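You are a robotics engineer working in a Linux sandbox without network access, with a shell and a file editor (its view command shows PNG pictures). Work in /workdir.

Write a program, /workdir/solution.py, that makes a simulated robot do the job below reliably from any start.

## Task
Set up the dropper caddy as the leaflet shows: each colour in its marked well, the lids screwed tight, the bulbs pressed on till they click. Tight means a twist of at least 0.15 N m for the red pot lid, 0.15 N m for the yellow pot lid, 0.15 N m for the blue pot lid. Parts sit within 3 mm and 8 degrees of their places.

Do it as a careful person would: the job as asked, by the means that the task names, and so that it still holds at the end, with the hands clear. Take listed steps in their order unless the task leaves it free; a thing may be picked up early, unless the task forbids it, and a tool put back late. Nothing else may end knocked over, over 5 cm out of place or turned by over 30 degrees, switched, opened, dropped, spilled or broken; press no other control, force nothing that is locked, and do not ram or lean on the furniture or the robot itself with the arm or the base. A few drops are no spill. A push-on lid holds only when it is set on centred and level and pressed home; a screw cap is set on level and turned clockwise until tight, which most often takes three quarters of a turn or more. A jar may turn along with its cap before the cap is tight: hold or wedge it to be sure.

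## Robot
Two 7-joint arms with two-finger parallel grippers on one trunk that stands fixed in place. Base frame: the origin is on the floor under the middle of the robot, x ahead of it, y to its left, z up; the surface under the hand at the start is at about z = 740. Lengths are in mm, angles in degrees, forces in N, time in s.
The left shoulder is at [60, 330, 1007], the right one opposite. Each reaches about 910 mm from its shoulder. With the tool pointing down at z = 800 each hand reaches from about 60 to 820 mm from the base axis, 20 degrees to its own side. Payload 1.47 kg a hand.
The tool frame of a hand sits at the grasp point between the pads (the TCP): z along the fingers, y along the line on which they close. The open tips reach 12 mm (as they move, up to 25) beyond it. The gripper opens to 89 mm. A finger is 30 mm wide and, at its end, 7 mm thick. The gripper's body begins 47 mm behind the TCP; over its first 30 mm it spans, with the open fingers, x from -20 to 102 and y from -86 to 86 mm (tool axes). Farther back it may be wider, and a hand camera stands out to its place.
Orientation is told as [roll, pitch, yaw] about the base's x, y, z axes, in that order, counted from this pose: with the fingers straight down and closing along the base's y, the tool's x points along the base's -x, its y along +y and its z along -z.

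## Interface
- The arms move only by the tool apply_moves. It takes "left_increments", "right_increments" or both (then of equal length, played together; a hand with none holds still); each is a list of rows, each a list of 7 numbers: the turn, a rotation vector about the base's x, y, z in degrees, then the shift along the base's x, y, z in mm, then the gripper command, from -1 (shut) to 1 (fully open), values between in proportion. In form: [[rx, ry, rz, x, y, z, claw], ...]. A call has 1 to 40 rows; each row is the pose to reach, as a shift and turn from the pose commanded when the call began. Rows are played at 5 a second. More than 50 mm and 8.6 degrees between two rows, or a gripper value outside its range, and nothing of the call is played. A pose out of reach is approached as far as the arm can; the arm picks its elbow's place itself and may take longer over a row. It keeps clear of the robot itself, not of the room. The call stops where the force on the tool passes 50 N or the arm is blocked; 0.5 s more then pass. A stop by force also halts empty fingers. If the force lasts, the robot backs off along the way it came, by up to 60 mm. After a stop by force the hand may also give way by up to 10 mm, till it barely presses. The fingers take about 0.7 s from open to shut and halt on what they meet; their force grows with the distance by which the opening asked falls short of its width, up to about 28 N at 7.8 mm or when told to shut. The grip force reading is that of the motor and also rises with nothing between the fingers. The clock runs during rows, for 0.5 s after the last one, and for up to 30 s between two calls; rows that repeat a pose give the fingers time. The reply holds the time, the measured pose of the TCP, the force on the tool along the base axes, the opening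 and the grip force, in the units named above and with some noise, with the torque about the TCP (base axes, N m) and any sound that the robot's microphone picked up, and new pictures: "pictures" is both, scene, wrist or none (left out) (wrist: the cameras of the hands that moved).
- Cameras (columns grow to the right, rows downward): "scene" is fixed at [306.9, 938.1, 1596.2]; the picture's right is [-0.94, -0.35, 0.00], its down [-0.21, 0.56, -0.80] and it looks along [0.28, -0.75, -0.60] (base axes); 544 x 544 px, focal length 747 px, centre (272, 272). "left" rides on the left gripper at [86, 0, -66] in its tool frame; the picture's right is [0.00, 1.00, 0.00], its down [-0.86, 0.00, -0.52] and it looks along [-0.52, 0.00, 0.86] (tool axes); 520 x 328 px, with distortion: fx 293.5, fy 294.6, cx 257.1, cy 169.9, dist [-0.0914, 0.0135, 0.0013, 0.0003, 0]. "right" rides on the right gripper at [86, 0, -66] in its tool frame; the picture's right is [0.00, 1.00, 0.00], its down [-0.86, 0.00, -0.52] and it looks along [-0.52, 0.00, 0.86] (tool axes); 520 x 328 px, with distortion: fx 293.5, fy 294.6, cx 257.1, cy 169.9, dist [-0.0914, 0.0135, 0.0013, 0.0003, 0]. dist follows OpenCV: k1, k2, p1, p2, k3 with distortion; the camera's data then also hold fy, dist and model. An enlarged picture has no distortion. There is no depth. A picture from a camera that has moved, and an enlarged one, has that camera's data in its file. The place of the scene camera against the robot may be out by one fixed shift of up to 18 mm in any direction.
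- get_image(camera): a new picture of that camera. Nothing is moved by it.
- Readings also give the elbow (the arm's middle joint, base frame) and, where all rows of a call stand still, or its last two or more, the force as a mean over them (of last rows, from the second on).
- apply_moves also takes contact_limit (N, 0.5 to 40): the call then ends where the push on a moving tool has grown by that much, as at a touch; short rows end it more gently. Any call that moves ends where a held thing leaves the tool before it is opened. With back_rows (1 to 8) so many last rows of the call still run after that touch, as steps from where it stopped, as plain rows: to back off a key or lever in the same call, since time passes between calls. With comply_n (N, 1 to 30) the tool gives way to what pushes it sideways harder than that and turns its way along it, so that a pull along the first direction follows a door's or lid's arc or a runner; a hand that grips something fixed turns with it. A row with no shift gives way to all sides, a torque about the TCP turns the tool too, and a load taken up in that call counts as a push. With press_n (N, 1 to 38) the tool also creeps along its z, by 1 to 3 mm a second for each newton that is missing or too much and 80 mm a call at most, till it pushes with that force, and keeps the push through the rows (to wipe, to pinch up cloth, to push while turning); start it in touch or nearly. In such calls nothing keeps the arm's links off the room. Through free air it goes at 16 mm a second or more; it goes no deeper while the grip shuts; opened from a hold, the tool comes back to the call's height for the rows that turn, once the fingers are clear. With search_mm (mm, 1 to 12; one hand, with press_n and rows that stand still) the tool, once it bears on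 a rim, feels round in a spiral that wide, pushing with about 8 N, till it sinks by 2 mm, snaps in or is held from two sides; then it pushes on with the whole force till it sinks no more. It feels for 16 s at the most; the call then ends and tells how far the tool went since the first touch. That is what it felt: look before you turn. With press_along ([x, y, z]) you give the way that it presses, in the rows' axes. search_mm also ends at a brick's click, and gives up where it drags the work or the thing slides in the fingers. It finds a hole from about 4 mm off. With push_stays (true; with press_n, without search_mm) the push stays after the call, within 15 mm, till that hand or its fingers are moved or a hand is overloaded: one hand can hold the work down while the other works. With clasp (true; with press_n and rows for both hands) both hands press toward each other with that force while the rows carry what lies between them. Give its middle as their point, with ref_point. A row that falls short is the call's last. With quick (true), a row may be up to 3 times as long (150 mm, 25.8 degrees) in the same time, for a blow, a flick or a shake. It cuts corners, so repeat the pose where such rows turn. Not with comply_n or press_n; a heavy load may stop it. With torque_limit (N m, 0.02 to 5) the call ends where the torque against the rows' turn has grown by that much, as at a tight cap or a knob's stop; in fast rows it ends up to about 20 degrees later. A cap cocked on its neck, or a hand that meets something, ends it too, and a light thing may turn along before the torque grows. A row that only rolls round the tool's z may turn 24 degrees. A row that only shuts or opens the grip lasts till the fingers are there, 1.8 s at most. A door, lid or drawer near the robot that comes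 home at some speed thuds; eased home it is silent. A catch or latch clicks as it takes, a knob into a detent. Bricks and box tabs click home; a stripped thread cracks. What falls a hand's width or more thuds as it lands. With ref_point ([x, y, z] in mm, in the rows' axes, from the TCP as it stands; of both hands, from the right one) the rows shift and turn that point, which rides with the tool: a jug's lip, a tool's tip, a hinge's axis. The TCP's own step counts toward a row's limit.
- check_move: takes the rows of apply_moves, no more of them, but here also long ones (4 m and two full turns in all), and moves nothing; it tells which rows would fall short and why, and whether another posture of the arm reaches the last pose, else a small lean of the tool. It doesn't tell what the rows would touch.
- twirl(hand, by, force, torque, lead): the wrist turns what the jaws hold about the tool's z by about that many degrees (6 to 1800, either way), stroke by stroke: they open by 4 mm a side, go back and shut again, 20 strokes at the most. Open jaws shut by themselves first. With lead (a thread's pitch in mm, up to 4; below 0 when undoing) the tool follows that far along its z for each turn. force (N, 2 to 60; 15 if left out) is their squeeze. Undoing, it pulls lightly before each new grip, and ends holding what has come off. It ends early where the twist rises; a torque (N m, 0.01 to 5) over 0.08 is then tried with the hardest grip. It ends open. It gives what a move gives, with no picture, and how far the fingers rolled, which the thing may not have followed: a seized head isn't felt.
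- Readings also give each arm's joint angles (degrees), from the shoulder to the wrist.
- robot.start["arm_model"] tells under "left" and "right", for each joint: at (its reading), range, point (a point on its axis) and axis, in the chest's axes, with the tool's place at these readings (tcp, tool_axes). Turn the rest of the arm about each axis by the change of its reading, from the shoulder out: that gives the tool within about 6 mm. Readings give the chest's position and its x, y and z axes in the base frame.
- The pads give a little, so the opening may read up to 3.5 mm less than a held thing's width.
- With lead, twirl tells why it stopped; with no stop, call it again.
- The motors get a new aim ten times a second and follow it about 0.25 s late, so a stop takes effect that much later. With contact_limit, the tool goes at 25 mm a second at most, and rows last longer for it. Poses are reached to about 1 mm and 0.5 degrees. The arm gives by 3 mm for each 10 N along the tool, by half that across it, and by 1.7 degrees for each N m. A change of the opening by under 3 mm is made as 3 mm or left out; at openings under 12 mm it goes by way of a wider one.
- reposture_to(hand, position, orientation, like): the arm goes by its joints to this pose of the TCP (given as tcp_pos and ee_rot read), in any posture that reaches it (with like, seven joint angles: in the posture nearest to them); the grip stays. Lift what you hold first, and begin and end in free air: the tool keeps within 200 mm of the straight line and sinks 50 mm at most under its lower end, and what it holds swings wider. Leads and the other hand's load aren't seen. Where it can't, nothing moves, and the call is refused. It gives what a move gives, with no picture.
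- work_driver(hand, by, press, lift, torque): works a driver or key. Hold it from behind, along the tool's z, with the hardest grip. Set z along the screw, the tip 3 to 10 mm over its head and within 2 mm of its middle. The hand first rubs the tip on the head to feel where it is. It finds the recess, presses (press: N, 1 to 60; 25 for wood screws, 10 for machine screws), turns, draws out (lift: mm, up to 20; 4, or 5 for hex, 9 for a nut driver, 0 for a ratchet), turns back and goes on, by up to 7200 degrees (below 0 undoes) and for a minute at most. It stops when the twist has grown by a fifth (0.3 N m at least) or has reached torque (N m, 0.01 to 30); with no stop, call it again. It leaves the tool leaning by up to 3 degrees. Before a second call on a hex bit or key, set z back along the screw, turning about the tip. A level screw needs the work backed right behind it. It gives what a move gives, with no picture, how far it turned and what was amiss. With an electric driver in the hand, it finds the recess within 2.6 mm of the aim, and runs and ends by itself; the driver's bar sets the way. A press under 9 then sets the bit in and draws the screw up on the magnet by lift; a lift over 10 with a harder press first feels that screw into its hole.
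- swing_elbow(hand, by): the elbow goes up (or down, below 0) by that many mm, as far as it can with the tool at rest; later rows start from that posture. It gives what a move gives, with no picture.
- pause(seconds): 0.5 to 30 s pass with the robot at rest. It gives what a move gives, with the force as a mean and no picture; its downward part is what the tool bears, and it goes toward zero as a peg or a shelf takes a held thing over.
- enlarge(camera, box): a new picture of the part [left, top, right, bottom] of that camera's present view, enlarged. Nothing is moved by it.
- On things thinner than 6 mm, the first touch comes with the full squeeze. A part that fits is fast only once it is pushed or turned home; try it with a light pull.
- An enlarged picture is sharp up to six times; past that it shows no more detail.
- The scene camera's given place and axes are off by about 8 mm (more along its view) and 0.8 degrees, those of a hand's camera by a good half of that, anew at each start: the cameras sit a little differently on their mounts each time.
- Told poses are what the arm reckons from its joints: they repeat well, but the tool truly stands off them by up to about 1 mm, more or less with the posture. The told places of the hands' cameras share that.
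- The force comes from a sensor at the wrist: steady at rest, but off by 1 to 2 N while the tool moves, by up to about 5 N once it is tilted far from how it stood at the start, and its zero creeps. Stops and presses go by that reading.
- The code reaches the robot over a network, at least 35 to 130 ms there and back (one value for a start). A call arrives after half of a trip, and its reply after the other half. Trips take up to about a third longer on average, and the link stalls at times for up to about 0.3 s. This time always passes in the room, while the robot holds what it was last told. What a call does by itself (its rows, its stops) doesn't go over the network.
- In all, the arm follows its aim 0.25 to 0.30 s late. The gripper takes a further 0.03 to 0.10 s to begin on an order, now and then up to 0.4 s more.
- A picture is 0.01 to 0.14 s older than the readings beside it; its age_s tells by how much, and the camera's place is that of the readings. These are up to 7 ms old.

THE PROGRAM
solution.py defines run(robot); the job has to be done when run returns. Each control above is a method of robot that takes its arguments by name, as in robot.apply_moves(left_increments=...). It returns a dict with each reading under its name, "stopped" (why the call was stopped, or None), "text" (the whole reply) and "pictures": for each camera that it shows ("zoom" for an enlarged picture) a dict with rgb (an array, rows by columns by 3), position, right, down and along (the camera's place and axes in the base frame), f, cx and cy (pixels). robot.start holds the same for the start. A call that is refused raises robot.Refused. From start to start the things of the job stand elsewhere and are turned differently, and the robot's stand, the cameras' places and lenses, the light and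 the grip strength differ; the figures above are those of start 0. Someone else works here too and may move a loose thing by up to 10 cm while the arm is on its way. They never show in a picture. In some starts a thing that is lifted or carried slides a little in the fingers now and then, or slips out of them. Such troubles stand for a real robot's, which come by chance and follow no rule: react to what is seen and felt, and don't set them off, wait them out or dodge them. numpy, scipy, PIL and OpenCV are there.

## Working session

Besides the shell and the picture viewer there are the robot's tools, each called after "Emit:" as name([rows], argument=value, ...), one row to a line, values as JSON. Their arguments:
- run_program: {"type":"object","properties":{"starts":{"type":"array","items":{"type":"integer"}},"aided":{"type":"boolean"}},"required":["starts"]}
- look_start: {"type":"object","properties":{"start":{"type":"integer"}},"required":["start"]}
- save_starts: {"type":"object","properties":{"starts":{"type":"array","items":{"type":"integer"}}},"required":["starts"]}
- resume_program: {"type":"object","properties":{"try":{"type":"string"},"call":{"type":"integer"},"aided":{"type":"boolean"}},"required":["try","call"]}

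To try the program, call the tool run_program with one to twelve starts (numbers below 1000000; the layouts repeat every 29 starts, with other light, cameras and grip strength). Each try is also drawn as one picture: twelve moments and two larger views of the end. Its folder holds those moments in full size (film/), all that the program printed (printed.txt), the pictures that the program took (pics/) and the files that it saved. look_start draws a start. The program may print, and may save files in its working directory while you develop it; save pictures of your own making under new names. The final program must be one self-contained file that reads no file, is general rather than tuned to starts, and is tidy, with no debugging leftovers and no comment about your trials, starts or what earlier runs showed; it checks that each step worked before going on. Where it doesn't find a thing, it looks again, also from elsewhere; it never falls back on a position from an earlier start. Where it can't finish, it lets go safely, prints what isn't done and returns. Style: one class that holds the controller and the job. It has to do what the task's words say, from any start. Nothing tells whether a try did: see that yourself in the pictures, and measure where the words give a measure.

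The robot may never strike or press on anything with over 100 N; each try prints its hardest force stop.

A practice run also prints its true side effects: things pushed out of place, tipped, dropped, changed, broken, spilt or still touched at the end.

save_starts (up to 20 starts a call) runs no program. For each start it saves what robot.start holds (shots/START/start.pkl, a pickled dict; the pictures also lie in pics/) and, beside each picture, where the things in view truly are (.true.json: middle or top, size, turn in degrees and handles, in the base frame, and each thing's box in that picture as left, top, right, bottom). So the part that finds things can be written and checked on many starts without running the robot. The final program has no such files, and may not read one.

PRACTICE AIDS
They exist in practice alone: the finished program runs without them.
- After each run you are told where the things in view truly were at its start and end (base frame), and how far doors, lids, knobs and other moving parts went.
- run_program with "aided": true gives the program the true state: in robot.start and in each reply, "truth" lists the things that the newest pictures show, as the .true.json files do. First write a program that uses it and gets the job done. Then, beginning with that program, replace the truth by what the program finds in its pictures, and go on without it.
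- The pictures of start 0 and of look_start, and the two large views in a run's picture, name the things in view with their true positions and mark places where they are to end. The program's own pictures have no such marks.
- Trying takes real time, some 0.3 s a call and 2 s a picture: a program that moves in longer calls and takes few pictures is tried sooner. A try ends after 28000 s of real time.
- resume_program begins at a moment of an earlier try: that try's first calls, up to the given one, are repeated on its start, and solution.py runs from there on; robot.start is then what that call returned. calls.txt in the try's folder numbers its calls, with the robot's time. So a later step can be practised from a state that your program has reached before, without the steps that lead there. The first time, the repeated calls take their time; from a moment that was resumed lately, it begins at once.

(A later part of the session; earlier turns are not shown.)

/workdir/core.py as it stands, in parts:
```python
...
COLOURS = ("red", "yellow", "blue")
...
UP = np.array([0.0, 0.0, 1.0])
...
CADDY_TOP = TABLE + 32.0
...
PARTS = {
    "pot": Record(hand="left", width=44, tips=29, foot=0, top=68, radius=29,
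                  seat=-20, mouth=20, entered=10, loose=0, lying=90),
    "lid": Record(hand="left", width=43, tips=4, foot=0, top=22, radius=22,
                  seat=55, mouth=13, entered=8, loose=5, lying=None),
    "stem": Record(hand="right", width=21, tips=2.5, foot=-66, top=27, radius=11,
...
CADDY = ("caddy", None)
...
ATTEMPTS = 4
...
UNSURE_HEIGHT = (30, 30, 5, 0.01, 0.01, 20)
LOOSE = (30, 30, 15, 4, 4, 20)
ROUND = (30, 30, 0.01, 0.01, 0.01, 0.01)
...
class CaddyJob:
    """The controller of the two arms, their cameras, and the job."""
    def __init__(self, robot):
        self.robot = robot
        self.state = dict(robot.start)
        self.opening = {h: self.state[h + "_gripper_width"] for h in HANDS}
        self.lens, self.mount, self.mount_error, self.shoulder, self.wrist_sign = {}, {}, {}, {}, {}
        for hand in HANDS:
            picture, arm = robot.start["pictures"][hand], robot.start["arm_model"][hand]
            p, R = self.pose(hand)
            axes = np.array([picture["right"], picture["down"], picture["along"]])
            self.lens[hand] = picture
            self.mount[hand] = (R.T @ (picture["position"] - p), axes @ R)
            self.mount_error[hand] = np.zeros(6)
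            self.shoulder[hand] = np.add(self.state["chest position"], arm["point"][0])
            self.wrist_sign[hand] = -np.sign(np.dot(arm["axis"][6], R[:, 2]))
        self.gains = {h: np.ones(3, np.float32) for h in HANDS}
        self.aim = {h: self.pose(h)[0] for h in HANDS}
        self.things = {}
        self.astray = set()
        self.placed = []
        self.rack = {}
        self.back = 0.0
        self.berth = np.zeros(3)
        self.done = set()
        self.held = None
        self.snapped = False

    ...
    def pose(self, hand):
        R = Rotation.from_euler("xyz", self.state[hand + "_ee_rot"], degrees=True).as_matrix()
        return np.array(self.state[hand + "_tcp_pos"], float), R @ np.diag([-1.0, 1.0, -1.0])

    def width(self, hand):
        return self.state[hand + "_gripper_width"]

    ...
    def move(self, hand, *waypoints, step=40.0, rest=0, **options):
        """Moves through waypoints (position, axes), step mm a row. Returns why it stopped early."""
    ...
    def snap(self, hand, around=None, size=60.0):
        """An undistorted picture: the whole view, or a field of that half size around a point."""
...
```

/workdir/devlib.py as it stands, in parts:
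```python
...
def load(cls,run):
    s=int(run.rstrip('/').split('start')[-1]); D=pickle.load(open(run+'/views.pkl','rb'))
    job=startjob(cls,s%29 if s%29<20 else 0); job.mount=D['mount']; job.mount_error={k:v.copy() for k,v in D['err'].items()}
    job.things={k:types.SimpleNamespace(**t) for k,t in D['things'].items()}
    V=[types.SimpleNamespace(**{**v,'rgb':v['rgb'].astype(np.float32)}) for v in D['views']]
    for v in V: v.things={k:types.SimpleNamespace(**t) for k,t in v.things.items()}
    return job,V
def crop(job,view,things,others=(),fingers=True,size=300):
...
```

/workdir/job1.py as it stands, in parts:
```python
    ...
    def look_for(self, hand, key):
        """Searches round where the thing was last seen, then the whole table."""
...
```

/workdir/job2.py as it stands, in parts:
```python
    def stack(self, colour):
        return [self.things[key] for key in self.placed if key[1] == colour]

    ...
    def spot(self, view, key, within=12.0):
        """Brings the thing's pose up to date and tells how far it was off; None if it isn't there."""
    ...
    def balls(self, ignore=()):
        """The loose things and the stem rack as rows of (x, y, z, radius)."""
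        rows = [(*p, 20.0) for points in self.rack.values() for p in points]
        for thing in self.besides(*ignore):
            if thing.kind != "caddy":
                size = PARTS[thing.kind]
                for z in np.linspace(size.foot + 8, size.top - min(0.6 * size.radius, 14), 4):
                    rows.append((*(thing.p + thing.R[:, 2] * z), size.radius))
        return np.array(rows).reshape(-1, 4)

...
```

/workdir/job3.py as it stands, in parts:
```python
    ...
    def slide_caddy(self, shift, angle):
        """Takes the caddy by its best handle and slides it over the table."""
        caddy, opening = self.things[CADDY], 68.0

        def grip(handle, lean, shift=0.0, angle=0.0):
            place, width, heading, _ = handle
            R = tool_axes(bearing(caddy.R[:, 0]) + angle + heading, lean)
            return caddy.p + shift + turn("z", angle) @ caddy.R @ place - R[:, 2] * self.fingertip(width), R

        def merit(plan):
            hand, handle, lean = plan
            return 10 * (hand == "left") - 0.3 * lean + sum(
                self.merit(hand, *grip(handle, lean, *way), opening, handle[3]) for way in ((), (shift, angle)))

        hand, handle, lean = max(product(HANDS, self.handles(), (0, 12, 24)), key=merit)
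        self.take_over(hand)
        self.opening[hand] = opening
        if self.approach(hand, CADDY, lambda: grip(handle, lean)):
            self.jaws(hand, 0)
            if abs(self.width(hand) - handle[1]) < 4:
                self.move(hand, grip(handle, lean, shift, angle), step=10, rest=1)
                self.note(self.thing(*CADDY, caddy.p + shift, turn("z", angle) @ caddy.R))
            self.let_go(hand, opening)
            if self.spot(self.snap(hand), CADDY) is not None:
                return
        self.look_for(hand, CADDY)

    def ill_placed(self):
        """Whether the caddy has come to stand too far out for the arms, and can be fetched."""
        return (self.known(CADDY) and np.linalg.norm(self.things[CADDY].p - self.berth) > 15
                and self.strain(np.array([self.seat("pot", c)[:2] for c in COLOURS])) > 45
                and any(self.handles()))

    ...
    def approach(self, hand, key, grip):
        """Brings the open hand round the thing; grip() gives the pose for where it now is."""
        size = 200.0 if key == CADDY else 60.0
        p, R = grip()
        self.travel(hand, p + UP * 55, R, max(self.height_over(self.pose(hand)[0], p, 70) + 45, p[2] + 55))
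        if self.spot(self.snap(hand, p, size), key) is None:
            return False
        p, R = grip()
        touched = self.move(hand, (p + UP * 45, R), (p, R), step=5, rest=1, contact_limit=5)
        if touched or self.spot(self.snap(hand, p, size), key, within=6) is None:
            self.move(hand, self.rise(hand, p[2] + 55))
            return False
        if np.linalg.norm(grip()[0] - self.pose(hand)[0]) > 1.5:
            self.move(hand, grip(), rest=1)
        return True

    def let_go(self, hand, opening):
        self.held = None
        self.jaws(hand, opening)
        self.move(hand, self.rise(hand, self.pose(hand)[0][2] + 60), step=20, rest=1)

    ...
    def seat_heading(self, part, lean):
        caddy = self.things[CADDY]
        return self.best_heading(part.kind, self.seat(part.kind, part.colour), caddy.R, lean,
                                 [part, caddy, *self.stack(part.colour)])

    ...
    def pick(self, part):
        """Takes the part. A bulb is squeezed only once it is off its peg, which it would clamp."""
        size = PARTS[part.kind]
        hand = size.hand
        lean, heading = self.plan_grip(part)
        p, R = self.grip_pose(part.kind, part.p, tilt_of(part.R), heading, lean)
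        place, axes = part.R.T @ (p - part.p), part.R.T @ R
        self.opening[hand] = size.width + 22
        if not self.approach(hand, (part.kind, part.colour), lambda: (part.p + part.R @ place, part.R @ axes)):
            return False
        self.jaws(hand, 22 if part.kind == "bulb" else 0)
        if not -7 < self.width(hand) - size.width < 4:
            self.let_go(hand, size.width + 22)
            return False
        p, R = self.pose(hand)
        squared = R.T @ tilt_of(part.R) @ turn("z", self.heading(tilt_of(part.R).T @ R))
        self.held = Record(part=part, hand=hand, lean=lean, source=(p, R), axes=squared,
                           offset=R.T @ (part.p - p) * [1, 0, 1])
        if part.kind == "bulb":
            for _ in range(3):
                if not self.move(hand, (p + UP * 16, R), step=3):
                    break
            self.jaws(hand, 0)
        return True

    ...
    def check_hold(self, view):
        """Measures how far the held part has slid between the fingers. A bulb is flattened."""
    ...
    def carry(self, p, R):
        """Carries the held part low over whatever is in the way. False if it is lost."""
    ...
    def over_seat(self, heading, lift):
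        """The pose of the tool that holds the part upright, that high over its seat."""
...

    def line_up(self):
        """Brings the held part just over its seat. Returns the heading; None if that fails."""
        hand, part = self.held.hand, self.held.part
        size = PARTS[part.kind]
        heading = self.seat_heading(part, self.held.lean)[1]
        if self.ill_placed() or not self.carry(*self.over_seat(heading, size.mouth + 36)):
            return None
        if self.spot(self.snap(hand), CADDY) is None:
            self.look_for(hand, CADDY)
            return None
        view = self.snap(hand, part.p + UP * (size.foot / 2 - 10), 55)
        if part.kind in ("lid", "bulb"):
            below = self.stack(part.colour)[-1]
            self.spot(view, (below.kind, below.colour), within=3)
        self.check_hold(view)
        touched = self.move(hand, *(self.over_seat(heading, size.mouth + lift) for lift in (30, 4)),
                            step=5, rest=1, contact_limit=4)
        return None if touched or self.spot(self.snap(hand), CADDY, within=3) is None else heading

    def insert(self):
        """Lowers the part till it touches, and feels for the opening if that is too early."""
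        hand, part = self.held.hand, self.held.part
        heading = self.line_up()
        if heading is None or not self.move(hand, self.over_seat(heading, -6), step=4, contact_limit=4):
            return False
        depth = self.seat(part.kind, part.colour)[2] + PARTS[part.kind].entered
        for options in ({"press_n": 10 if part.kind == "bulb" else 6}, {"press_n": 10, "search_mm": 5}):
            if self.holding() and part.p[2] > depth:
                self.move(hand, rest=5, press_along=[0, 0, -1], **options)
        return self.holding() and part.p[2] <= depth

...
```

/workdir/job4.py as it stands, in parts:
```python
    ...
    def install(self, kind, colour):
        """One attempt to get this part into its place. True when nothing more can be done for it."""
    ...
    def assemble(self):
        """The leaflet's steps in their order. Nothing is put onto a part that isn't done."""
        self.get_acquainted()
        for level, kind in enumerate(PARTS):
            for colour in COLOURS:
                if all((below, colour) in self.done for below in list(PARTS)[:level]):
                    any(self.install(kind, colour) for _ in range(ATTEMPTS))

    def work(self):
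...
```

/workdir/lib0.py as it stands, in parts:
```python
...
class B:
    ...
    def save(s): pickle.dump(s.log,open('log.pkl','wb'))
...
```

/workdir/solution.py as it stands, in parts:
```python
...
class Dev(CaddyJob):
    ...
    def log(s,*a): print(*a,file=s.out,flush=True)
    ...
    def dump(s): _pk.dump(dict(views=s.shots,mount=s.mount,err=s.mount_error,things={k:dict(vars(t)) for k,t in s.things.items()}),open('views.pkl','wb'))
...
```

```bash
cd /workdir && python3 - <<'E'
def rep(s,a,b):
    assert s.count(a)==1,(s.count(a),a); return s.replace(a,b)
s=open('core.py').read()
s=rep(s,"LOOSE = (30, 30, 15, 4, 4, 20)","LOOSE = (30, 30, 15, 10, 10, 20)")
s=rep(s,"        self.rack = {}\n","        self.rack = {}\n        self.bumps = []\n")
open('core.py','w').write(s)
s=open('job2.py').read()
s=rep(s,'''        """The loose things and the stem rack as rows of (x, y, z, radius)."""
        rows = [(*p, 20.0) for points in self.rack.values() for p in points]
''','''        """The parts, the stem rack and what the fingers have met, as rows of (x, y, z, radius)."""
        rows = [(*p, 20.0) for points in self.rack.values() for p in points] + [(*p, 30.0) for p in self.bumps]
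''')
open('job2.py','w').write(s)
s=open('job3.py').read()
s=rep(s,'''        if touched or self.spot(self.snap(hand, p, size), key, within=6) is None:
''','''        if touched:
            self.bumps += [self.pose(hand)[0] + R @ [0, side * (self.width(hand) / 2 + 4), 18] for side in (1, -1)]
        if touched or self.spot(self.snap(hand, p, size), key, within=6) is None:
''')
s=rep(s,'''            self.move(hand, grip(), rest=1)
        return True
''','''            self.move(hand, grip(), rest=1)
        self.bumps.clear()
        return True
''')
s=rep(s,'''        self.opening[hand] = size.width + 22
        if not self.approach''','''        opening = size.width + (9 if self.bumps else 22)
        self.opening[hand] = opening
        if not self.approach''')
s=rep(s,'''            self.let_go(hand, size.width + 22)
            return False''','''            self.let_go(hand, opening)
            return False''')
a=s.index("    def line_up("); b=s.index("    def insert(")
s=s[:a]+'''    def caddy_in_place(self, hand, within=12.0):
        """Takes a look at the caddy. A hand that holds a part from its side can't see it."""
        return self.held.lean > 45 or self.spot(self.snap(hand), CADDY, within) is not None

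    def line_up(self):
        """Brings the held part just over its seat. Returns the heading; None if that fails."""
        hand, part = self.held.hand, self.held.part
        size, seat = PARTS[part.kind], self.seat(part.kind, part.colour)
        heading = self.seat_heading(part, self.held.lean)[1]
        skyline = max([CADDY_TOP] + [self.things[key].p[2] + PARTS[key[0]].top for key in self.placed])
        hover = max(size.mouth + 36, skyline + 6 - size.foot - seat[2])
        if self.ill_placed() or not self.carry(*self.over_seat(heading, hover)):
            return None
        if not self.caddy_in_place(hand):
            self.look_for(hand, CADDY)
            return None
        view = self.snap(hand, part.p + UP * (size.foot / 2 - 10), 55)
        if part.kind in ("lid", "bulb"):
            below = self.stack(part.colour)[-1]
            self.spot(view, (below.kind, below.colour), within=3)
        self.check_hold(view)
        touched = self.move(hand, *(self.over_seat(heading, lift) for lift in (hover - 6, size.mouth + 4)),
                            step=5, rest=1, contact_limit=4)
        return heading if not touched and self.caddy_in_place(hand, 3) else None

'''+s[b:]
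open('job3.py','w').write(s)
s=open('job4.py').read()
s=rep(s,'''                    any(self.install(kind, colour) for _ in range(ATTEMPTS))
''','''                    self.bumps.clear()
                    for _ in range(ATTEMPTS):
                        if self.install(kind, colour):
                            break
''')
open('job4.py','w').write(s)
E
cat > e12.py <<'E'

def run(robot):
    j=Dev(robot); rs=np.random.RandomState(int(abs(robot.start['left_tcp_pos'][0])*10)+1)
    cs=rs.permutation(3); ks=[k for k in PARTS if k!='lid']
    j.drops={(k,COLOURS[c]):rs.choice([0,rs.uniform(0.2,0.9),rs.uniform(0.2,0.9),1]) for k,c in zip(ks,cs)}; j.log('DROPS',j.drops)
    try: j.work()
    finally: j.dump()
E
cat > final_tail.py <<'E'


def run(robot):
    CaddyJob(robot).work()
E
cat > mkfinal.sh <<'E'
#!/bin/sh
cd /workdir; cat core.py job1.py job2.py job3.py job4.py final_tail.py > solution.py && python3 -c "import solution" && wc solution.py
E
chmod +x mkfinal.sh; ./mkfinal.sh
```

```text
 1154  7052 59259 solution.py
```

Emit:
run_program(starts=[29,30,32,33,34,37,38,39,40,41,42,43])

```text
start 29: the program ran to its end; ended at 556 s after 294 calls; force stops 0; side effects: none; picture: runs/020_start29/film.png
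truly, at the start (base frame, mm): dropper caddy base middle [711.0, -8.0, 756.0], turned -8.0 degrees; red dye pot middle [613.0, 311.0, 779.0], turned -71.0 degrees; red dropper stem middle [761.0, -300.0, 796.0], turned -90.0 degrees; yellow dye pot middle [700.0, 335.0, 779.0], turned -81.0 degrees; yellow dropper stem middle [761.0, -238.0, 796.0], turned -90.0 degrees; blue dye pot middle [526.0, 288.0, 779.0], turned -72.0 degrees; blue dropper stem middle [761.0, -176.0, 796.0], turned -90.0 degrees; red pot lid middle [723.0, 249.0, 756.0], turned -75.0 degrees; red dropper bulb middle [585.0, -238.0, 769.0], turned -90.0 degrees; yellow pot lid middle [549.0, 203.0, 756.0], turned -75.0 degrees; yellow dropper bulb middle [650.0, -193.0, 769.0], turned -90.0 degrees; blue pot lid middle [636.0, 226.0, 756.0], turned -75.0 degrees; blue dropper bulb middle [650.0, -283.0, 769.0], turned -90.0 degrees; pot tray middle [624.0, 270.0, 750.0], turned -75.0 degrees; yellow dough bead middle [619.0, -413.0, 762.0], turned -82.0 degrees; dropper tray middle [675.0, -238.0, 777.0], turned -90.0 degrees
truly, at the end (base frame, mm): dropper caddy base middle [560.0, -5.0, 756.0], turned -10.0 degrees; red dye pot middle [479.0, 20.0, 786.0], turned -100.0 degrees; red dropper stem middle [479.0, 20.0, 809.0], turned -52.0 degrees; yellow dye pot middle [563.0, 5.0, 786.0], turned -100.0 degrees; yellow dropper stem middle [563.0, 5.0, 809.0], turned -63.0 degrees; blue dye pot middle [646.0, -10.0, 786.0], turned -100.0 degrees; blue dropper stem middle [647.0, -9.0, 809.0], turned -71.0 degrees; red pot lid middle [479.0, 20.0, 818.0], turned 66.0 degrees; red dropper bulb middle [479.0, 20.0, 867.0], turned -60.0 degrees; yellow pot lid middle [563.0, 5.0, 818.0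], turned 84.0 degrees; yellow dropper bulb middle [563.0, 5.0, 867.0], turned -68.0 degrees; blue pot lid middle [646.0, -10.0, 818.0], turned 82.0 degrees; blue dropper bulb middle [647.0, -9.0, 867.0], turned -67.0 degrees; blue dough bead middle [614.0, -496.0, 762.0], turned -129.0 degrees; yellow dough bead middle [619.0, -413.0, 762.0], turned -82.0 degrees; blue dough bead middle [693.0, -498.0, 762.0], turned 12.0 degrees
The caddy is set up.

start 30: the program ran to its end; ended at 515 s after 262 calls; force stops 0; side effects: none; picture: runs/020_start30/film.png
truly, at the start (base frame, mm): dropper caddy base middle [589.0, 36.0, 756.0], turned -18.0 degrees; red dye pot middle [582.0, 356.0, 779.0], turned -88.0 degrees; red dropper stem middle [718.0, -289.0, 796.0], turned -100.0 degrees; yellow dye pot middle [672.0, 353.0, 779.0], turned -98.0 degrees; yellow dropper stem middle [729.0, -228.0, 796.0], turned -100.0 degrees; blue dye pot middle [492.0, 360.0, 779.0], turned -89.0 degrees; blue dropper stem middle [740.0, -167.0, 796.0], turned -100.0 degrees; red pot lid middle [669.0, 265.0, 756.0], turned -92.0 degrees; red dropper bulb middle [555.0, -197.0, 769.0], turned -100.0 degrees; yellow pot lid middle [489.0, 272.0, 756.0], turned -92.0 degrees; yellow dropper bulb middle [627.0, -164.0, 769.0], turned -100.0 degrees; blue pot lid middle [579.0, 268.0, 756.0], turned -92.0 degrees; blue dropper bulb middle [612.0, -253.0, 769.0], turned -100.0 degrees; pot tray middle [581.0, 313.0, 750.0], turned -92.0 degrees; blue dough bead middle [564.0, -496.0, 762.0], turned -129.0 degrees; yellow dough bead middle [569.0, -413.0, 762.0], turned -82.0 degrees
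truly, at the end (base frame, mm): dropper caddy base middle [588.0, 35.0, 756.0], turned -18.0 degrees; red dye pot middle [511.0, 71.0, 786.0], turned -108.0 degrees; red dropper stem middle [511.0, 71.0, 809.0], turned 14.0 degrees; yellow dye pot middle [592.0, 45.0, 786.0], turned -108.0 degrees; yellow dropper stem middle [592.0, 46.0, 809.0], turned -13.0 degrees; blue dye pot middle [672.0, 18.0, 786.0], turned -108.0 degrees; blue dropper stem middle [673.0, 19.0, 809.0], turned -68.0 degrees; red pot lid middle [511.0, 71.0, 818.0], turned 107.0 degrees; red dropper bulb middle [511.0, 71.0, 867.0], turned -77.0 degrees; yellow pot lid middle [592.0, 45.0, 818.0], turned 70.0 degrees; yellow dropper bulb middle [592.0, 45.0, 867.0], turned -82.0 degrees; blue pot lid middle [672.0, 18.0, 818.0], turned 72.0 degrees; blue dropper bulb middle [673.0, 19.0, 867.0], turned -78.0 degrees; blue dough bead middle [564.0, -496.0, 762.0], turned -129.0 degrees; yellow dough bead middle [569.0, -413.0, 762.0], turned -82.0 degrees; blue dough bead middle [643.0, -498.0, 762.0], turned 12.0 degrees
The caddy is set up.

start 32: the program ran to its end; ended at 490 s after 267 calls; force stops 0; side effects: none; picture: runs/020_start32/film.png
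truly, at the start (base frame, mm): dropper caddy base middle [494.0, 102.0, 756.0], turned -159.0 degrees; red dye pot middle [614.0, 377.0, 779.0], turned -90.0 degrees; red dropper stem middle [617.0, -175.0, 796.0], turned -89.0 degrees; yellow dye pot middle [704.0, 371.0, 779.0], turned -100.0 degrees; yellow dropper stem middle [616.0, -113.0, 796.0], turned -89.0 degrees; blue dye pot middle [524.0, 383.0, 779.0], turned -91.0 degrees; blue dropper stem middle [615.0, -51.0, 796.0], turned -89.0 degrees; red pot lid middle [698.0, 283.0, 756.0], turned -94.0 degrees; red dropper bulb middle [440.0, -116.0, 769.0], turned -89.0 degrees; yellow pot lid middle [518.0, 295.0, 756.0], turned -94.0 degrees; yellow dropper bulb middle [504.0, -70.0, 769.0], turned -89.0 degrees; blue pot lid middle [608.0, 289.0, 756.0], turned -94.0 degrees; blue dropper bulb middle [506.0, -160.0, 769.0], turned -89.0 degrees; dropper tray middle [530.0, -114.0, 777.0], turned -89.0 degrees; yellow dough bead middle [518.0, -313.0, 762.0], turned -82.0 degrees; green dough bead middle [592.0, -315.0, 762.0], turned -176.0 degrees
truly, at the end (base frame, mm): dropper caddy base middle [494.0, 102.0, 756.0], turned -160.0 degrees; red dye pot middle [577.0, 123.0, 786.0], turned -70.0 degrees; red dropper stem middle [578.0, 123.0, 809.0], turned -64.0 degrees; yellow dye pot middle [498.0, 93.0, 786.0], turned -70.0 degrees; yellow dropper stem middle [498.0, 93.0, 809.0], turned -66.0 degrees; blue dye pot middle [418.0, 64.0, 786.0], turned -70.0 degrees; blue dropper stem middle [418.0, 64.0, 809.0], turned -67.0 degrees; red pot lid middle [577.0, 123.0, 818.0], turned 99.0 degrees; red dropper bulb middle [578.0, 123.0, 867.0], turned -79.0 degrees; yellow pot lid middle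 [498.0, 93.0, 818.0], turned 61.0 degrees; yellow dropper bulb middle [498.0, 93.0, 867.0], turned -78.0 degrees; blue pot lid middle [418.0, 64.0, 818.0], turned 53.0 degrees; blue dropper bulb middle [418.0, 64.0, 867.0], turned -62.0 degrees; blue dough bead middle [514.0, -396.0, 762.0], turned -129.0 degrees; yellow dough bead middle [518.0, -313.0, 762.0], turned -82.0 degrees; blue dough bead middle [593.0, -398.0, 762.0], turned 12.0 degrees
The caddy is set up.

start 33: the program ran to its end; ended at 550 s after 294 calls; force stops 0; side effects: none; picture: runs/020_start33/film.png
truly, at the start (base frame, mm): dropper caddy base middle [569.0, -73.0, 756.0], turned 153.0 degrees; red dye pot middle [618.0, 234.0, 779.0], turned -88.0 degrees; red dropper stem middle [764.0, -387.0, 796.0], turned -90.0 degrees; yellow dye pot middle [708.0, 230.0, 779.0], turned -98.0 degrees; yellow dropper stem middle [764.0, -325.0, 796.0], turned -90.0 degrees; blue dye pot middle [528.0, 237.0, 779.0], turned -89.0 degrees; blue dropper stem middle [764.0, -263.0, 796.0], turned -90.0 degrees; red pot lid middle [704.0, 142.0, 756.0], turned -92.0 degrees; red dropper bulb middle [588.0, -325.0, 769.0], turned -90.0 degrees; yellow pot lid middle [525.0, 149.0, 756.0], turned -92.0 degrees; yellow dropper bulb middle [653.0, -280.0, 769.0], turned -90.0 degrees; blue pot lid middle [614.0, 146.0, 756.0], turned -92.0 degrees; blue dropper bulb middle [653.0, -370.0, 769.0], turned -90.0 degrees; pot tray middle [616.0, 191.0, 750.0], turned -92.0 degrees; blue dough bead middle [565.0, -596.0, 762.0], turned -129.0 degrees; yellow dough bead middle [569.0, -513.0, 762.0], turned -82.0 degrees
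truly, at the end (base frame, mm): dropper caddy base middle [537.0, -32.0, 756.0], turned 155.0 degrees; red dye pot middle [610.0, -77.0, 786.0], turned -115.0 degrees; red dropper stem middle [611.0, -77.0, 809.0], turned -62.0 degrees; yellow dye pot middle [533.0, -41.0, 786.0], turned -115.0 degrees; yellow dropper stem middle [534.0, -41.0, 809.0], turned -123.0 degrees; blue dye pot middle [456.0, -6.0, 786.0], turned -115.0 degrees; blue dropper stem middle [457.0, -5.0, 809.0], turned -56.0 degrees; red pot lid middle [610.0, -77.0, 818.0], turned 97.0 degrees; red dropper bulb middle [611.0, -77.0, 867.0], turned -66.0 degrees; yellow pot lid middle [533.0, -41.0, 818.0], turned -50.0 degrees; yellow dropper bulb middle [534.0, -41.0, 867.0], turned -64.0 degrees; blue pot lid middle [456.0, -6.0, 818.0], turned 66.0 degrees; blue dropper bulb middle [457.0, -5.0, 867.0], turned -46.0 degrees; green dough bead middle [642.0, -515.0, 762.0], turned -176.0 degrees; bead tray middle [678.0, -555.0, 750.0], turned -90.0 degrees; red dough bead middle [715.0, -511.0, 762.0], turned 90.0 degrees
The caddy is set up.

start 34: the program ran to its end; ended at 522 s after 286 calls; force stops 0; side effects: none; picture: runs/020_start34/film.png
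truly, at the start (base frame, mm): dropper caddy base middle [655.0, -62.0, 756.0], turned 29.0 degrees; red dye pot middle [599.0, 247.0, 779.0], turned -84.0 degrees; red dropper stem middle [635.0, -382.0, 796.0], turned -95.0 degrees; yellow dye pot middle [689.0, 251.0, 779.0], turned -94.0 degrees; yellow dropper stem middle [641.0, -321.0, 796.0], turned -95.0 degrees; blue dye pot middle [509.0, 243.0, 779.0], turned -85.0 degrees; blue dropper stem middle [647.0, -259.0, 796.0], turned -95.0 degrees; red pot lid middle [692.0, 163.0, 756.0], turned -88.0 degrees; red dropper bulb middle [466.0, -304.0, 769.0], turned -95.0 degrees; yellow pot lid middle [513.0, 155.0, 756.0], turned -88.0 degrees; yellow dropper bulb middle [535.0, -265.0, 769.0], turned -95.0 degrees; blue pot lid middle [602.0, 159.0, 756.0], turned -88.0 degrees; blue dropper bulb middle [527.0, -355.0, 769.0], turned -95.0 degrees; pot tray middle [601.0, 204.0, 750.0], turned -88.0 degrees; dropper tray middle [556.0, -312.0, 777.0], turned -95.0 degrees
truly, at the end (base frame, mm): dropper caddy base middle [574.0, -59.0, 756.0], turned 28.0 degrees; red dye pot middle [495.0, -90.0, 786.0], turned -152.0 degrees; red dropper stem middle [495.0, -89.0, 809.0], turned -75.0 degrees; yellow dye pot middle [570.0, -50.0, 786.0], turned -62.0 degrees; yellow dropper stem middle [571.0, -50.0, 809.0], turned -68.0 degrees; blue dye pot middle [645.0, -11.0, 786.0], turned -62.0 degrees; blue dropper stem middle [646.0, -11.0, 809.0], turned -75.0 degrees; red pot lid middle [495.0, -90.0, 818.0], turned 64.0 degrees; red dropper bulb middle [495.0, -89.0, 867.0], turned -71.0 degrees; yellow pot lid middle [570.0, -50.0, 818.0], turned 77.0 degrees; yellow dropper bulb middle [571.0,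 -50.0, 867.0], turned -73.0 degrees; blue pot lid middle [645.0, -11.0, 818.0], turned 72.0 degrees; blue dropper bulb middle [646.0, -11.0, 867.0], turned -65.0 degrees; yellow dough bead middle [569.0, -513.0, 762.0], turned -82.0 degrees; blue dough bead middle [565.0, -596.0, 762.0], turned -129.0 degrees; green dough bead middle [642.0, -515.0, 762.0], turned -176.0 degrees
The caddy is set up.

start 37: the program ran to its end; ended at 555 s after 297 calls; force stops 0; side effects: none; picture: runs/020_start37/film.png
truly, at the start (base frame, mm): dropper caddy base middle [588.0, 138.0, 756.0], turned 3.0 degrees; red dye pot middle [668.0, 377.0, 779.0], turned -91.0 degrees; red dropper stem middle [677.0, -177.0, 796.0], turned -85.0 degrees; yellow dye pot middle [758.0, 369.0, 779.0], turned -101.0 degrees; yellow dropper stem middle [673.0, -115.0, 796.0], turned -85.0 degrees; blue dye pot middle [579.0, 385.0, 779.0], turned -92.0 degrees; blue dropper stem middle [668.0, -53.0, 796.0], turned -85.0 degrees; red pot lid middle [750.0, 281.0, 756.0], turned -95.0 degrees; red dropper bulb middle [497.0, -129.0, 769.0], turned -85.0 degrees; yellow pot lid middle [571.0, 297.0, 756.0], turned -95.0 degrees; yellow dropper bulb middle [558.0, -79.0, 769.0], turned -85.0 degrees; blue pot lid middle [660.0, 289.0, 756.0], turned -95.0 degrees; blue dropper bulb middle [565.0, -169.0, 769.0], turned -85.0 degrees; dropper tray middle [587.0, -122.0, 777.0], turned -85.0 degrees; yellow dough bead middle [568.0, -313.0, 762.0], turned -82.0 degrees; green dough bead middle [642.0, -315.0, 762.0], turned -176.0 degrees
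truly, at the end (base frame, mm): dropper caddy base middle [497.0, 87.0, 756.0], turned 2.0 degrees; red dye pot middle [412.0, 95.0, 786.0], turned -88.0 degrees; red dropper stem middle [413.0, 95.0, 809.0], turned -76.0 degrees; yellow dye pot middle [497.0, 98.0, 786.0], turned -88.0 degrees; yellow dropper stem middle [497.0, 99.0, 809.0], turned -92.0 degrees; blue dye pot middle [582.0, 100.0, 786.0], turned -88.0 degrees; blue dropper stem middle [583.0, 100.0, 809.0], turned -70.0 degrees; red pot lid middle [412.0, 95.0, 818.0], turned -10.0 degrees; red dropper bulb middle [413.0, 95.0, 867.0], turned -59.0 degrees; yellow pot lid middle [497.0, 98.0, 818.0], turned 60.0 degrees; yellow dropper bulb middle [497.0, 99.0, 867.0], turned -67.0 degrees; blue pot lid middle [582.0, 100.0, 818.0], turned 65.0 degrees; blue dropper bulb middle [583.0, 100.0, 867.0], turned -63.0 degrees; blue dough bead middle [564.0, -396.0, 762.0], turned -129.0 degrees; yellow dough bead middle [568.0, -313.0, 762.0], turned -82.0 degrees; blue dough bead middle [643.0, -398.0, 762.0], turned 12.0 degrees
The caddy is set up.

start 38: the program ran to its end; ended at 493 s after 268 calls; force stops 0; side effects: none; picture: runs/020_start38/film.png
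truly, at the start (base frame, mm): dropper caddy base middle [568.0, 51.0, 756.0], turned 56.0 degrees; red dye pot middle [628.0, 348.0, 779.0], turned -86.0 degrees; red dropper stem middle [702.0, -285.0, 796.0], turned -86.0 degrees; yellow dye pot middle [718.0, 348.0, 779.0], turned -96.0 degrees; yellow dropper stem middle [698.0, -223.0, 796.0], turned -86.0 degrees; blue dye pot middle [538.0, 348.0, 779.0], turned -87.0 degrees; blue dropper stem middle [694.0, -161.0, 796.0], turned -86.0 degrees; red pot lid middle [718.0, 260.0, 756.0], turned -90.0 degrees; red dropper bulb middle [522.0, -235.0, 769.0], turned -86.0 degrees; yellow pot lid middle [538.0, 260.0, 756.0], turned -90.0 degrees; yellow dropper bulb middle [584.0, -186.0, 769.0], turned -86.0 degrees; blue pot lid middle [628.0, 260.0, 756.0], turned -90.0 degrees; blue dropper bulb middle [590.0, -276.0, 769.0], turned -86.0 degrees; dropper tray middle [612.0, -229.0, 777.0], turned -86.0 degrees; pot tray middle [628.0, 305.0, 750.0], turned -90.0 degrees; yellow dough bead middle [519.0, -413.0, 762.0], turned -82.0 degrees
truly, at the end (base frame, mm): dropper caddy base middle [568.0, 51.0, 756.0], turned 54.0 degrees; red dye pot middle [511.0, -13.0, 786.0], turned -125.0 degrees; yellow dye pot middle [561.0, 57.0, 786.0], turned -36.0 degrees; yellow dropper stem middle [562.0, 57.0, 809.0], turned -58.0 degrees; blue dye pot middle [610.0, 125.0, 786.0], turned -36.0 degrees; blue dropper stem middle [611.0, 126.0, 809.0], turned -61.0 degrees; red pot lid middle [511.0, -13.0, 818.0], turned 101.0 degrees; red dropper bulb middle [512.0, -12.0, 867.0], turned -65.0 degrees; yellow pot lid middle [561.0, 57.0, 818.0], turned 75.0 degrees; yellow dropper bulb middle [562.0, 57.0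, 867.0], turned -64.0 degrees; blue pot lid middle [610.0, 125.0, 818.0], turned 76.0 degrees; blue dropper bulb middle [611.0, 126.0, 867.0], turned -53.0 degrees; yellow dough bead middle [519.0, -413.0, 762.0], turned -82.0 degrees; green dough bead middle [592.0, -415.0, 762.0], turned -176.0 degrees; bead tray middle [628.0, -455.0, 750.0], turned -90.0 degrees; red dough bead middle [665.0, -411.0, 762.0], turned 90.0 degrees
The caddy is set up.

start 39: the program ran to its end; ended at 562 s after 282 calls; force stops 0; side effects: none; picture: runs/020_start39/film.png
truly, at the start (base frame, mm): dropper caddy base middle [605.0, 95.0, 756.0], turned 160.0 degrees; red dye pot middle [691.0, 411.0, 779.0], turned -90.0 degrees; red dropper stem middle [701.0, -235.0, 796.0], turned -88.0 degrees; yellow dye pot middle [781.0, 404.0, 779.0], turned -100.0 degrees; yellow dropper stem middle [699.0, -173.0, 796.0], turned -88.0 degrees; blue dye pot middle [602.0, 417.0, 779.0], turned -91.0 degrees; blue dropper stem middle [697.0, -111.0, 796.0], turned -88.0 degrees; red pot lid middle [775.0, 316.0, 756.0], turned -94.0 degrees; red dropper bulb middle [523.0, -179.0, 769.0], turned -88.0 degrees; yellow pot lid middle [595.0, 329.0, 756.0], turned -94.0 degrees; yellow dropper bulb middle [587.0, -132.0, 769.0], turned -88.0 degrees; blue pot lid middle [685.0, 323.0, 756.0], turned -94.0 degrees; blue dropper bulb middle [589.0, -222.0, 769.0], turned -88.0 degrees; pot tray middle [688.0, 368.0, 750.0], turned -94.0 degrees; counting frame base middle [683.0, -680.0, 758.0], turned -90.0 degrees; blue dough bead middle [614.0, -446.0, 762.0], turned -129.0 degrees
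truly, at the end (base frame, mm): dropper caddy base middle [570.0, 59.0, 756.0], turned 161.0 degrees; red dye pot middle [648.0, 22.0, 786.0], turned -109.0 degrees; yellow dye pot middle [567.0, 50.0, 786.0], turned -109.0 degrees; yellow dropper stem middle [568.0, 50.0, 809.0], turned -65.0 degrees; blue dye pot middle [487.0, 78.0, 786.0], turned -109.0 degrees; blue dropper stem middle [488.0, 78.0, 809.0], turned -64.0 degrees; red pot lid middle [648.0, 22.0, 818.0], turned 58.0 degrees; red dropper bulb middle [648.0, 22.0, 867.0], turned -74.0 degrees; yellow pot lid middle [567.0, 50.0, 818.0], turned 62.0 degrees; yellow dropper bulb middle [568.0, 50.0, 867.0], turned -72.0 degrees; blue pot lid middle [487.0, 78.0, 818.0], turned 61.0 degrees; blue dropper bulb middle [488.0, 78.0, 867.0], turned -57.0 degrees; yellow dough bead middle [619.0, -363.0, 762.0], turned -82.0 degrees; green dough bead middle [692.0, -365.0, 762.0], turned -176.0 degrees; pot tray middle [688.0, 368.0, 750.0], turned -94.0 degrees
The caddy is set up.

start 40: the program ran to its end; ended at 563 s after 302 calls; force stops 0; side effects: none; picture: runs/020_start40/film.png
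truly, at the start (base frame, mm): dropper caddy base middle [597.0, -53.0, 756.0], turned -179.0 degrees; red dye pot middle [563.0, 193.0, 779.0], turned -95.0 degrees; red dropper stem middle [671.0, -341.0, 796.0], turned -98.0 degrees; yellow dye pot middle [652.0, 180.0, 779.0], turned -105.0 degrees; yellow dropper stem middle [679.0, -279.0, 796.0], turned -98.0 degrees; blue dye pot middle [474.0, 207.0, 779.0], turned -96.0 degrees; blue dropper stem middle [687.0, -218.0, 796.0], turned -98.0 degrees; red pot lid middle [639.0, 93.0, 756.0], turned -99.0 degrees; red dropper bulb middle [504.0, -256.0, 769.0], turned -98.0 degrees; yellow pot lid middle [461.0, 120.0, 756.0], turned -99.0 degrees; yellow dropper bulb middle [575.0, -220.0, 769.0], turned -98.0 degrees; blue pot lid middle [550.0, 106.0, 756.0], turned -99.0 degrees; blue dropper bulb middle [563.0, -309.0, 769.0], turned -98.0 degrees; pot tray middle [557.0, 151.0, 750.0], turned -99.0 degrees; dropper tray middle [594.0, -268.0, 777.0], turned -98.0 degrees; yellow dough bead middle [519.0, -513.0, 762.0], turned -82.0 degrees
truly, at the end (base frame, mm): dropper caddy base middle [538.0, -50.0, 756.0], turned 179.0 degrees; red dye pot middle [623.0, -61.0, 786.0], turned -91.0 degrees; red dropper stem middle [624.0, -61.0, 809.0], turned -71.0 degrees; yellow dye pot middle [538.0, -59.0, 786.0], turned -91.0 degrees; yellow dropper stem middle [539.0, -59.0, 809.0], turned -72.0 degrees; blue dye pot middle [453.0, -58.0, 786.0], turned -91.0 degrees; blue dropper stem middle [454.0, -58.0, 809.0], turned -76.0 degrees; red pot lid middle [623.0, -61.0, 818.0], turned 67.0 degrees; red dropper bulb middle [624.0, -61.0, 867.0], turned -79.0 degrees; yellow pot lid middle [538.0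, -59.0, 818.0], turned -55.0 degrees; yellow dropper bulb middle [539.0, -59.0, 867.0], turned -79.0 degrees; blue pot lid middle [453.0, -58.0, 818.0], turned 64.0 degrees; blue dropper bulb middle [454.0, -58.0, 867.0], turned -66.0 degrees; bead tray middle [628.0, -555.0, 750.0], turned -90.0 degrees; dropper tray middle [594.0, -268.0, 777.0], turned -98.0 degrees
The caddy is set up.

start 41: the program ran to its end; ended at 550 s after 293 calls; force stops 0; side effects: none; picture: runs/020_start41/film.png
truly, at the start (base frame, mm): dropper caddy base middle [583.0, 120.0, 756.0], turned -145.0 degrees; red dye pot middle [553.0, 443.0, 779.0], turned -86.0 degrees; red dropper stem middle [712.0, -186.0, 796.0], turned -90.0 degrees; yellow dye pot middle [643.0, 444.0, 779.0], turned -96.0 degrees; yellow dropper stem middle [712.0, -124.0, 796.0], turned -90.0 degrees; blue dye pot middle [463.0, 443.0, 779.0], turned -87.0 degrees; blue dropper stem middle [712.0, -62.0, 796.0], turned -90.0 degrees; red pot lid middle [643.0, 356.0, 756.0], turned -90.0 degrees; red dropper bulb middle [536.0, -124.0, 769.0], turned -90.0 degrees; yellow pot lid middle [463.0, 355.0, 756.0], turned -90.0 degrees; yellow dropper bulb middle [601.0, -79.0, 769.0], turned -90.0 degrees; blue pot lid middle [553.0, 355.0, 756.0], turned -90.0 degrees; blue dropper bulb middle [601.0, -169.0, 769.0], turned -90.0 degrees; dropper tray middle [626.0, -124.0, 777.0], turned -90.0 degrees; yellow dough bead middle [519.0, -313.0, 762.0], turned -82.0 degrees; green dough bead middle [592.0, -315.0, 762.0], turned -176.0 degrees
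truly, at the end (base frame, mm): dropper caddy base middle [484.0, 81.0, 756.0], turned -146.0 degrees; red dye pot middle [560.0, 120.0, 786.0], turned -146.0 degrees; red dropper stem middle [561.0, 120.0, 809.0], turned -1.0 degrees; yellow dye pot middle [490.0, 73.0, 786.0], turned -56.0 degrees; yellow dropper stem middle [490.0, 73.0, 809.0], turned -95.0 degrees; blue dye pot middle [419.0, 25.0, 786.0], turned -56.0 degrees; blue dropper stem middle [419.0, 25.0, 809.0], turned -99.0 degrees; red pot lid middle [560.0, 120.0, 818.0], turned 63.0 degrees; red dropper bulb middle [561.0, 120.0, 867.0], turned -72.0 degrees; yellow pot lid middle [490.0, 73.0, 818.0], turned 42.0 degrees; yellow dropper bulb middle [490.0, 73.0, 867.0], turned -73.0 degrees; blue pot lid middle [419.0, 25.0, 818.0], turned 51.0 degrees; blue dropper bulb middle [419.0, 25.0, 867.0], turned -62.0 degrees; blue dough bead middle [514.0, -396.0, 762.0], turned -129.0 degrees; pot tray middle [553.0, 400.0, 750.0], turned -90.0 degrees; yellow dough bead middle [519.0, -313.0, 762.0], turned -82.0 degrees
The caddy is set up.

start 42: the program ran to its end; ended at 556 s after 282 calls; force stops 0; side effects: none; picture: runs/020_start42/film.png
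truly, at the start (base frame, mm): dropper caddy base middle [586.0, 175.0, 756.0], turned -3.0 degrees; red dye pot middle [669.0, 432.0, 779.0], turned -88.0 degrees; red dropper stem middle [753.0, -178.0, 796.0], turned -85.0 degrees; yellow dye pot middle [759.0, 428.0, 779.0], turned -98.0 degrees; yellow dropper stem middle [748.0, -116.0, 796.0], turned -85.0 degrees; blue dye pot middle [579.0, 436.0, 779.0], turned -89.0 degrees; blue dropper stem middle [742.0, -55.0, 796.0], turned -85.0 degrees; red pot lid middle [755.0, 341.0, 756.0], turned -92.0 degrees; red dropper bulb middle [572.0, -133.0, 769.0], turned -85.0 degrees; yellow pot lid middle [575.0, 348.0, 756.0], turned -92.0 degrees; yellow dropper bulb middle [633.0, -82.0, 769.0], turned -85.0 degrees; blue pot lid middle [665.0, 344.0, 756.0], turned -92.0 degrees; blue dropper bulb middle [641.0, -171.0, 769.0], turned -85.0 degrees; dropper tray middle [662.0, -124.0, 777.0], turned -85.0 degrees; yellow dough bead middle [569.0, -313.0, 762.0], turned -82.0 degrees; green dough bead middle [642.0, -315.0, 762.0], turned -176.0 degrees
truly, at the end (base frame, mm): dropper caddy base middle [497.0, 97.0, 756.0], turned -3.0 degrees; red dye pot middle [413.0, 112.0, 786.0], turned -93.0 degrees; red dropper stem middle [414.0, 112.0, 809.0], turned -47.0 degrees; yellow dye pot middle [498.0, 107.0, 786.0], turned -93.0 degrees; yellow dropper stem middle [498.0, 108.0, 809.0], turned -57.0 degrees; blue dye pot middle [583.0, 103.0, 786.0], turned -93.0 degrees; blue dropper stem middle [583.0, 103.0, 809.0], turned -81.0 degrees; red pot lid middle [413.0, 112.0, 818.0], turned -12.0 degrees; red dropper bulb middle [414.0, 112.0, 867.0], turned -52.0 degrees; yellow pot lid middle [498.0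, 107.0, 818.0], turned 65.0 degrees; yellow dropper bulb middle [498.0, 108.0, 867.0], turned -63.0 degrees; blue pot lid middle [583.0, 103.0, 818.0], turned 69.0 degrees; blue dropper bulb middle [583.0, 103.0, 867.0], turned -61.0 degrees; blue dough bead middle [564.0, -396.0, 762.0], turned -129.0 degrees; yellow dough bead middle [569.0, -313.0, 762.0], turned -82.0 degrees; blue dough bead middle [643.0, -398.0, 762.0], turned 12.0 degrees
The caddy is set up.

start 43: the program ran to its end; ended at 520 s after 282 calls; force stops 0; side effects: none; picture: runs/020_start43/film.png
truly, at the start (base frame, mm): dropper caddy base middle [669.0, 15.0, 756.0], turned -6.0 degrees; red dye pot middle [664.0, 259.0, 779.0], turned -80.0 degrees; red dropper stem middle [740.0, -335.0, 796.0], turned -102.0 degrees; yellow dye pot middle [753.0, 268.0, 779.0], turned -90.0 degrees; yellow dropper stem middle [752.0, -274.0, 796.0], turned -102.0 degrees; blue dye pot middle [574.0, 249.0, 779.0], turned -81.0 degrees; blue dropper stem middle [765.0, -213.0, 796.0], turned -102.0 degrees; red pot lid middle [763.0, 181.0, 756.0], turned -84.0 degrees; red dropper bulb middle [580.0, -238.0, 769.0], turned -102.0 degrees; yellow pot lid middle [584.0, 161.0, 756.0], turned -84.0 degrees; yellow dropper bulb middle [653.0, -207.0, 769.0], turned -102.0 degrees; blue pot lid middle [673.0, 171.0, 756.0], turned -84.0 degrees; blue dropper bulb middle [635.0, -296.0, 769.0], turned -102.0 degrees; dropper tray middle [668.0, -257.0, 777.0], turned -102.0 degrees; yellow dough bead middle [619.0, -463.0, 762.0], turned -82.0 degrees
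truly, at the end (base frame, mm): dropper caddy base middle [570.0, -4.0, 756.0], turned -6.0 degrees; red dye pot middle [487.0, 16.0, 786.0], turned -96.0 degrees; red dropper stem middle [487.0, 16.0, 809.0], turned -63.0 degrees; yellow dye pot middle [571.0, 7.0, 786.0], turned -96.0 degrees; yellow dropper stem middle [572.0, 7.0, 809.0], turned -70.0 degrees; blue dye pot middle [656.0, -2.0, 786.0], turned -96.0 degrees; blue dropper stem middle [656.0, -2.0, 809.0], turned -72.0 degrees; red pot lid middle [487.0, 16.0, 818.0], turned 73.0 degrees; red dropper bulb middle [487.0, 16.0, 867.0], turned -70.0 degrees; yellow pot lid middle [571.0, 7.0, 818.0], turned 82.0 degrees; yellow dropper bulb middle [572.0, 7.0, 867.0], turned -80.0 degrees; blue pot lid middle [656.0, -2.0, 818.0], turned 87.0 degrees; blue dropper bulb middle [656.0, -2.0, 867.0], turned -74.0 degrees; blue dough bead middle [615.0, -546.0, 762.0], turned -129.0 degrees; yellow dough bead middle [619.0, -463.0, 762.0], turned -82.0 degrees; green dough bead middle [692.0, -465.0, 762.0], turned -176.0 degrees
The caddy is set up.
```

```bash
cd /workdir; cp solution.py old/final_v1.py; grep -c twirl runs/020_start*/calls.txt | tr '\n' ' '; python3 - <<'E'
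from PIL import Image
a=Image.open('/workdir/start0/pics/000_scene.png'); b=Image.open('/workdir/runs/020_start29/film.png')
print(a.size,b.size)
M=Image.new('RGB',(1400,700)); M.paste(a.resize((700,700)),(0,0)); M.paste(b.crop((120,600,520,1000)).resize((700,700)),(700,0)); M.save('/workdir/v/a.png')
E
python3 -c "
import json;d=json.load(open('/workdir/shots/0/pics/000_scene.true.json'));print(d.keys());print(d['things'][0]);print(d['things'][1])"
```

```text
runs/020_start29/calls.txt:0 runs/020_start30/calls.txt:0 runs/020_start32/calls.txt:0 runs/020_start33/calls.txt:0 runs/020_start34/calls.txt:0 runs/020_start37/calls.txt:0 runs/020_start38/calls.txt:0 runs/020_start39/calls.txt:0 runs/020_start40/calls.txt:0 runs/020_start41/calls.txt:0 runs/020_start42/calls.txt:0 runs/020_start43/calls.txt:0 (544, 544) (1280, 1000)
dict_keys(['time_s', 'things'])
{'name': 'dropper caddy base', 'centre': [711.0, -8.0, 756.0], 'size': [270.0, 100.0, 32.0], 'yaw': -8.0, 'tilt': 0, 'foot_top_z': [740.0, 772.0], 'box': [173, 267, 334, 357]}
{'name': 'red dye pot', 'centre': [613.0, 311.0, 779.0], 'size': [44.0, 44.0, 68.0], 'yaw': -71.0, 'tilt': 0, 'foot_top_z': [745.0, 813.0], 'box': [213, 424, 247, 478]}
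```

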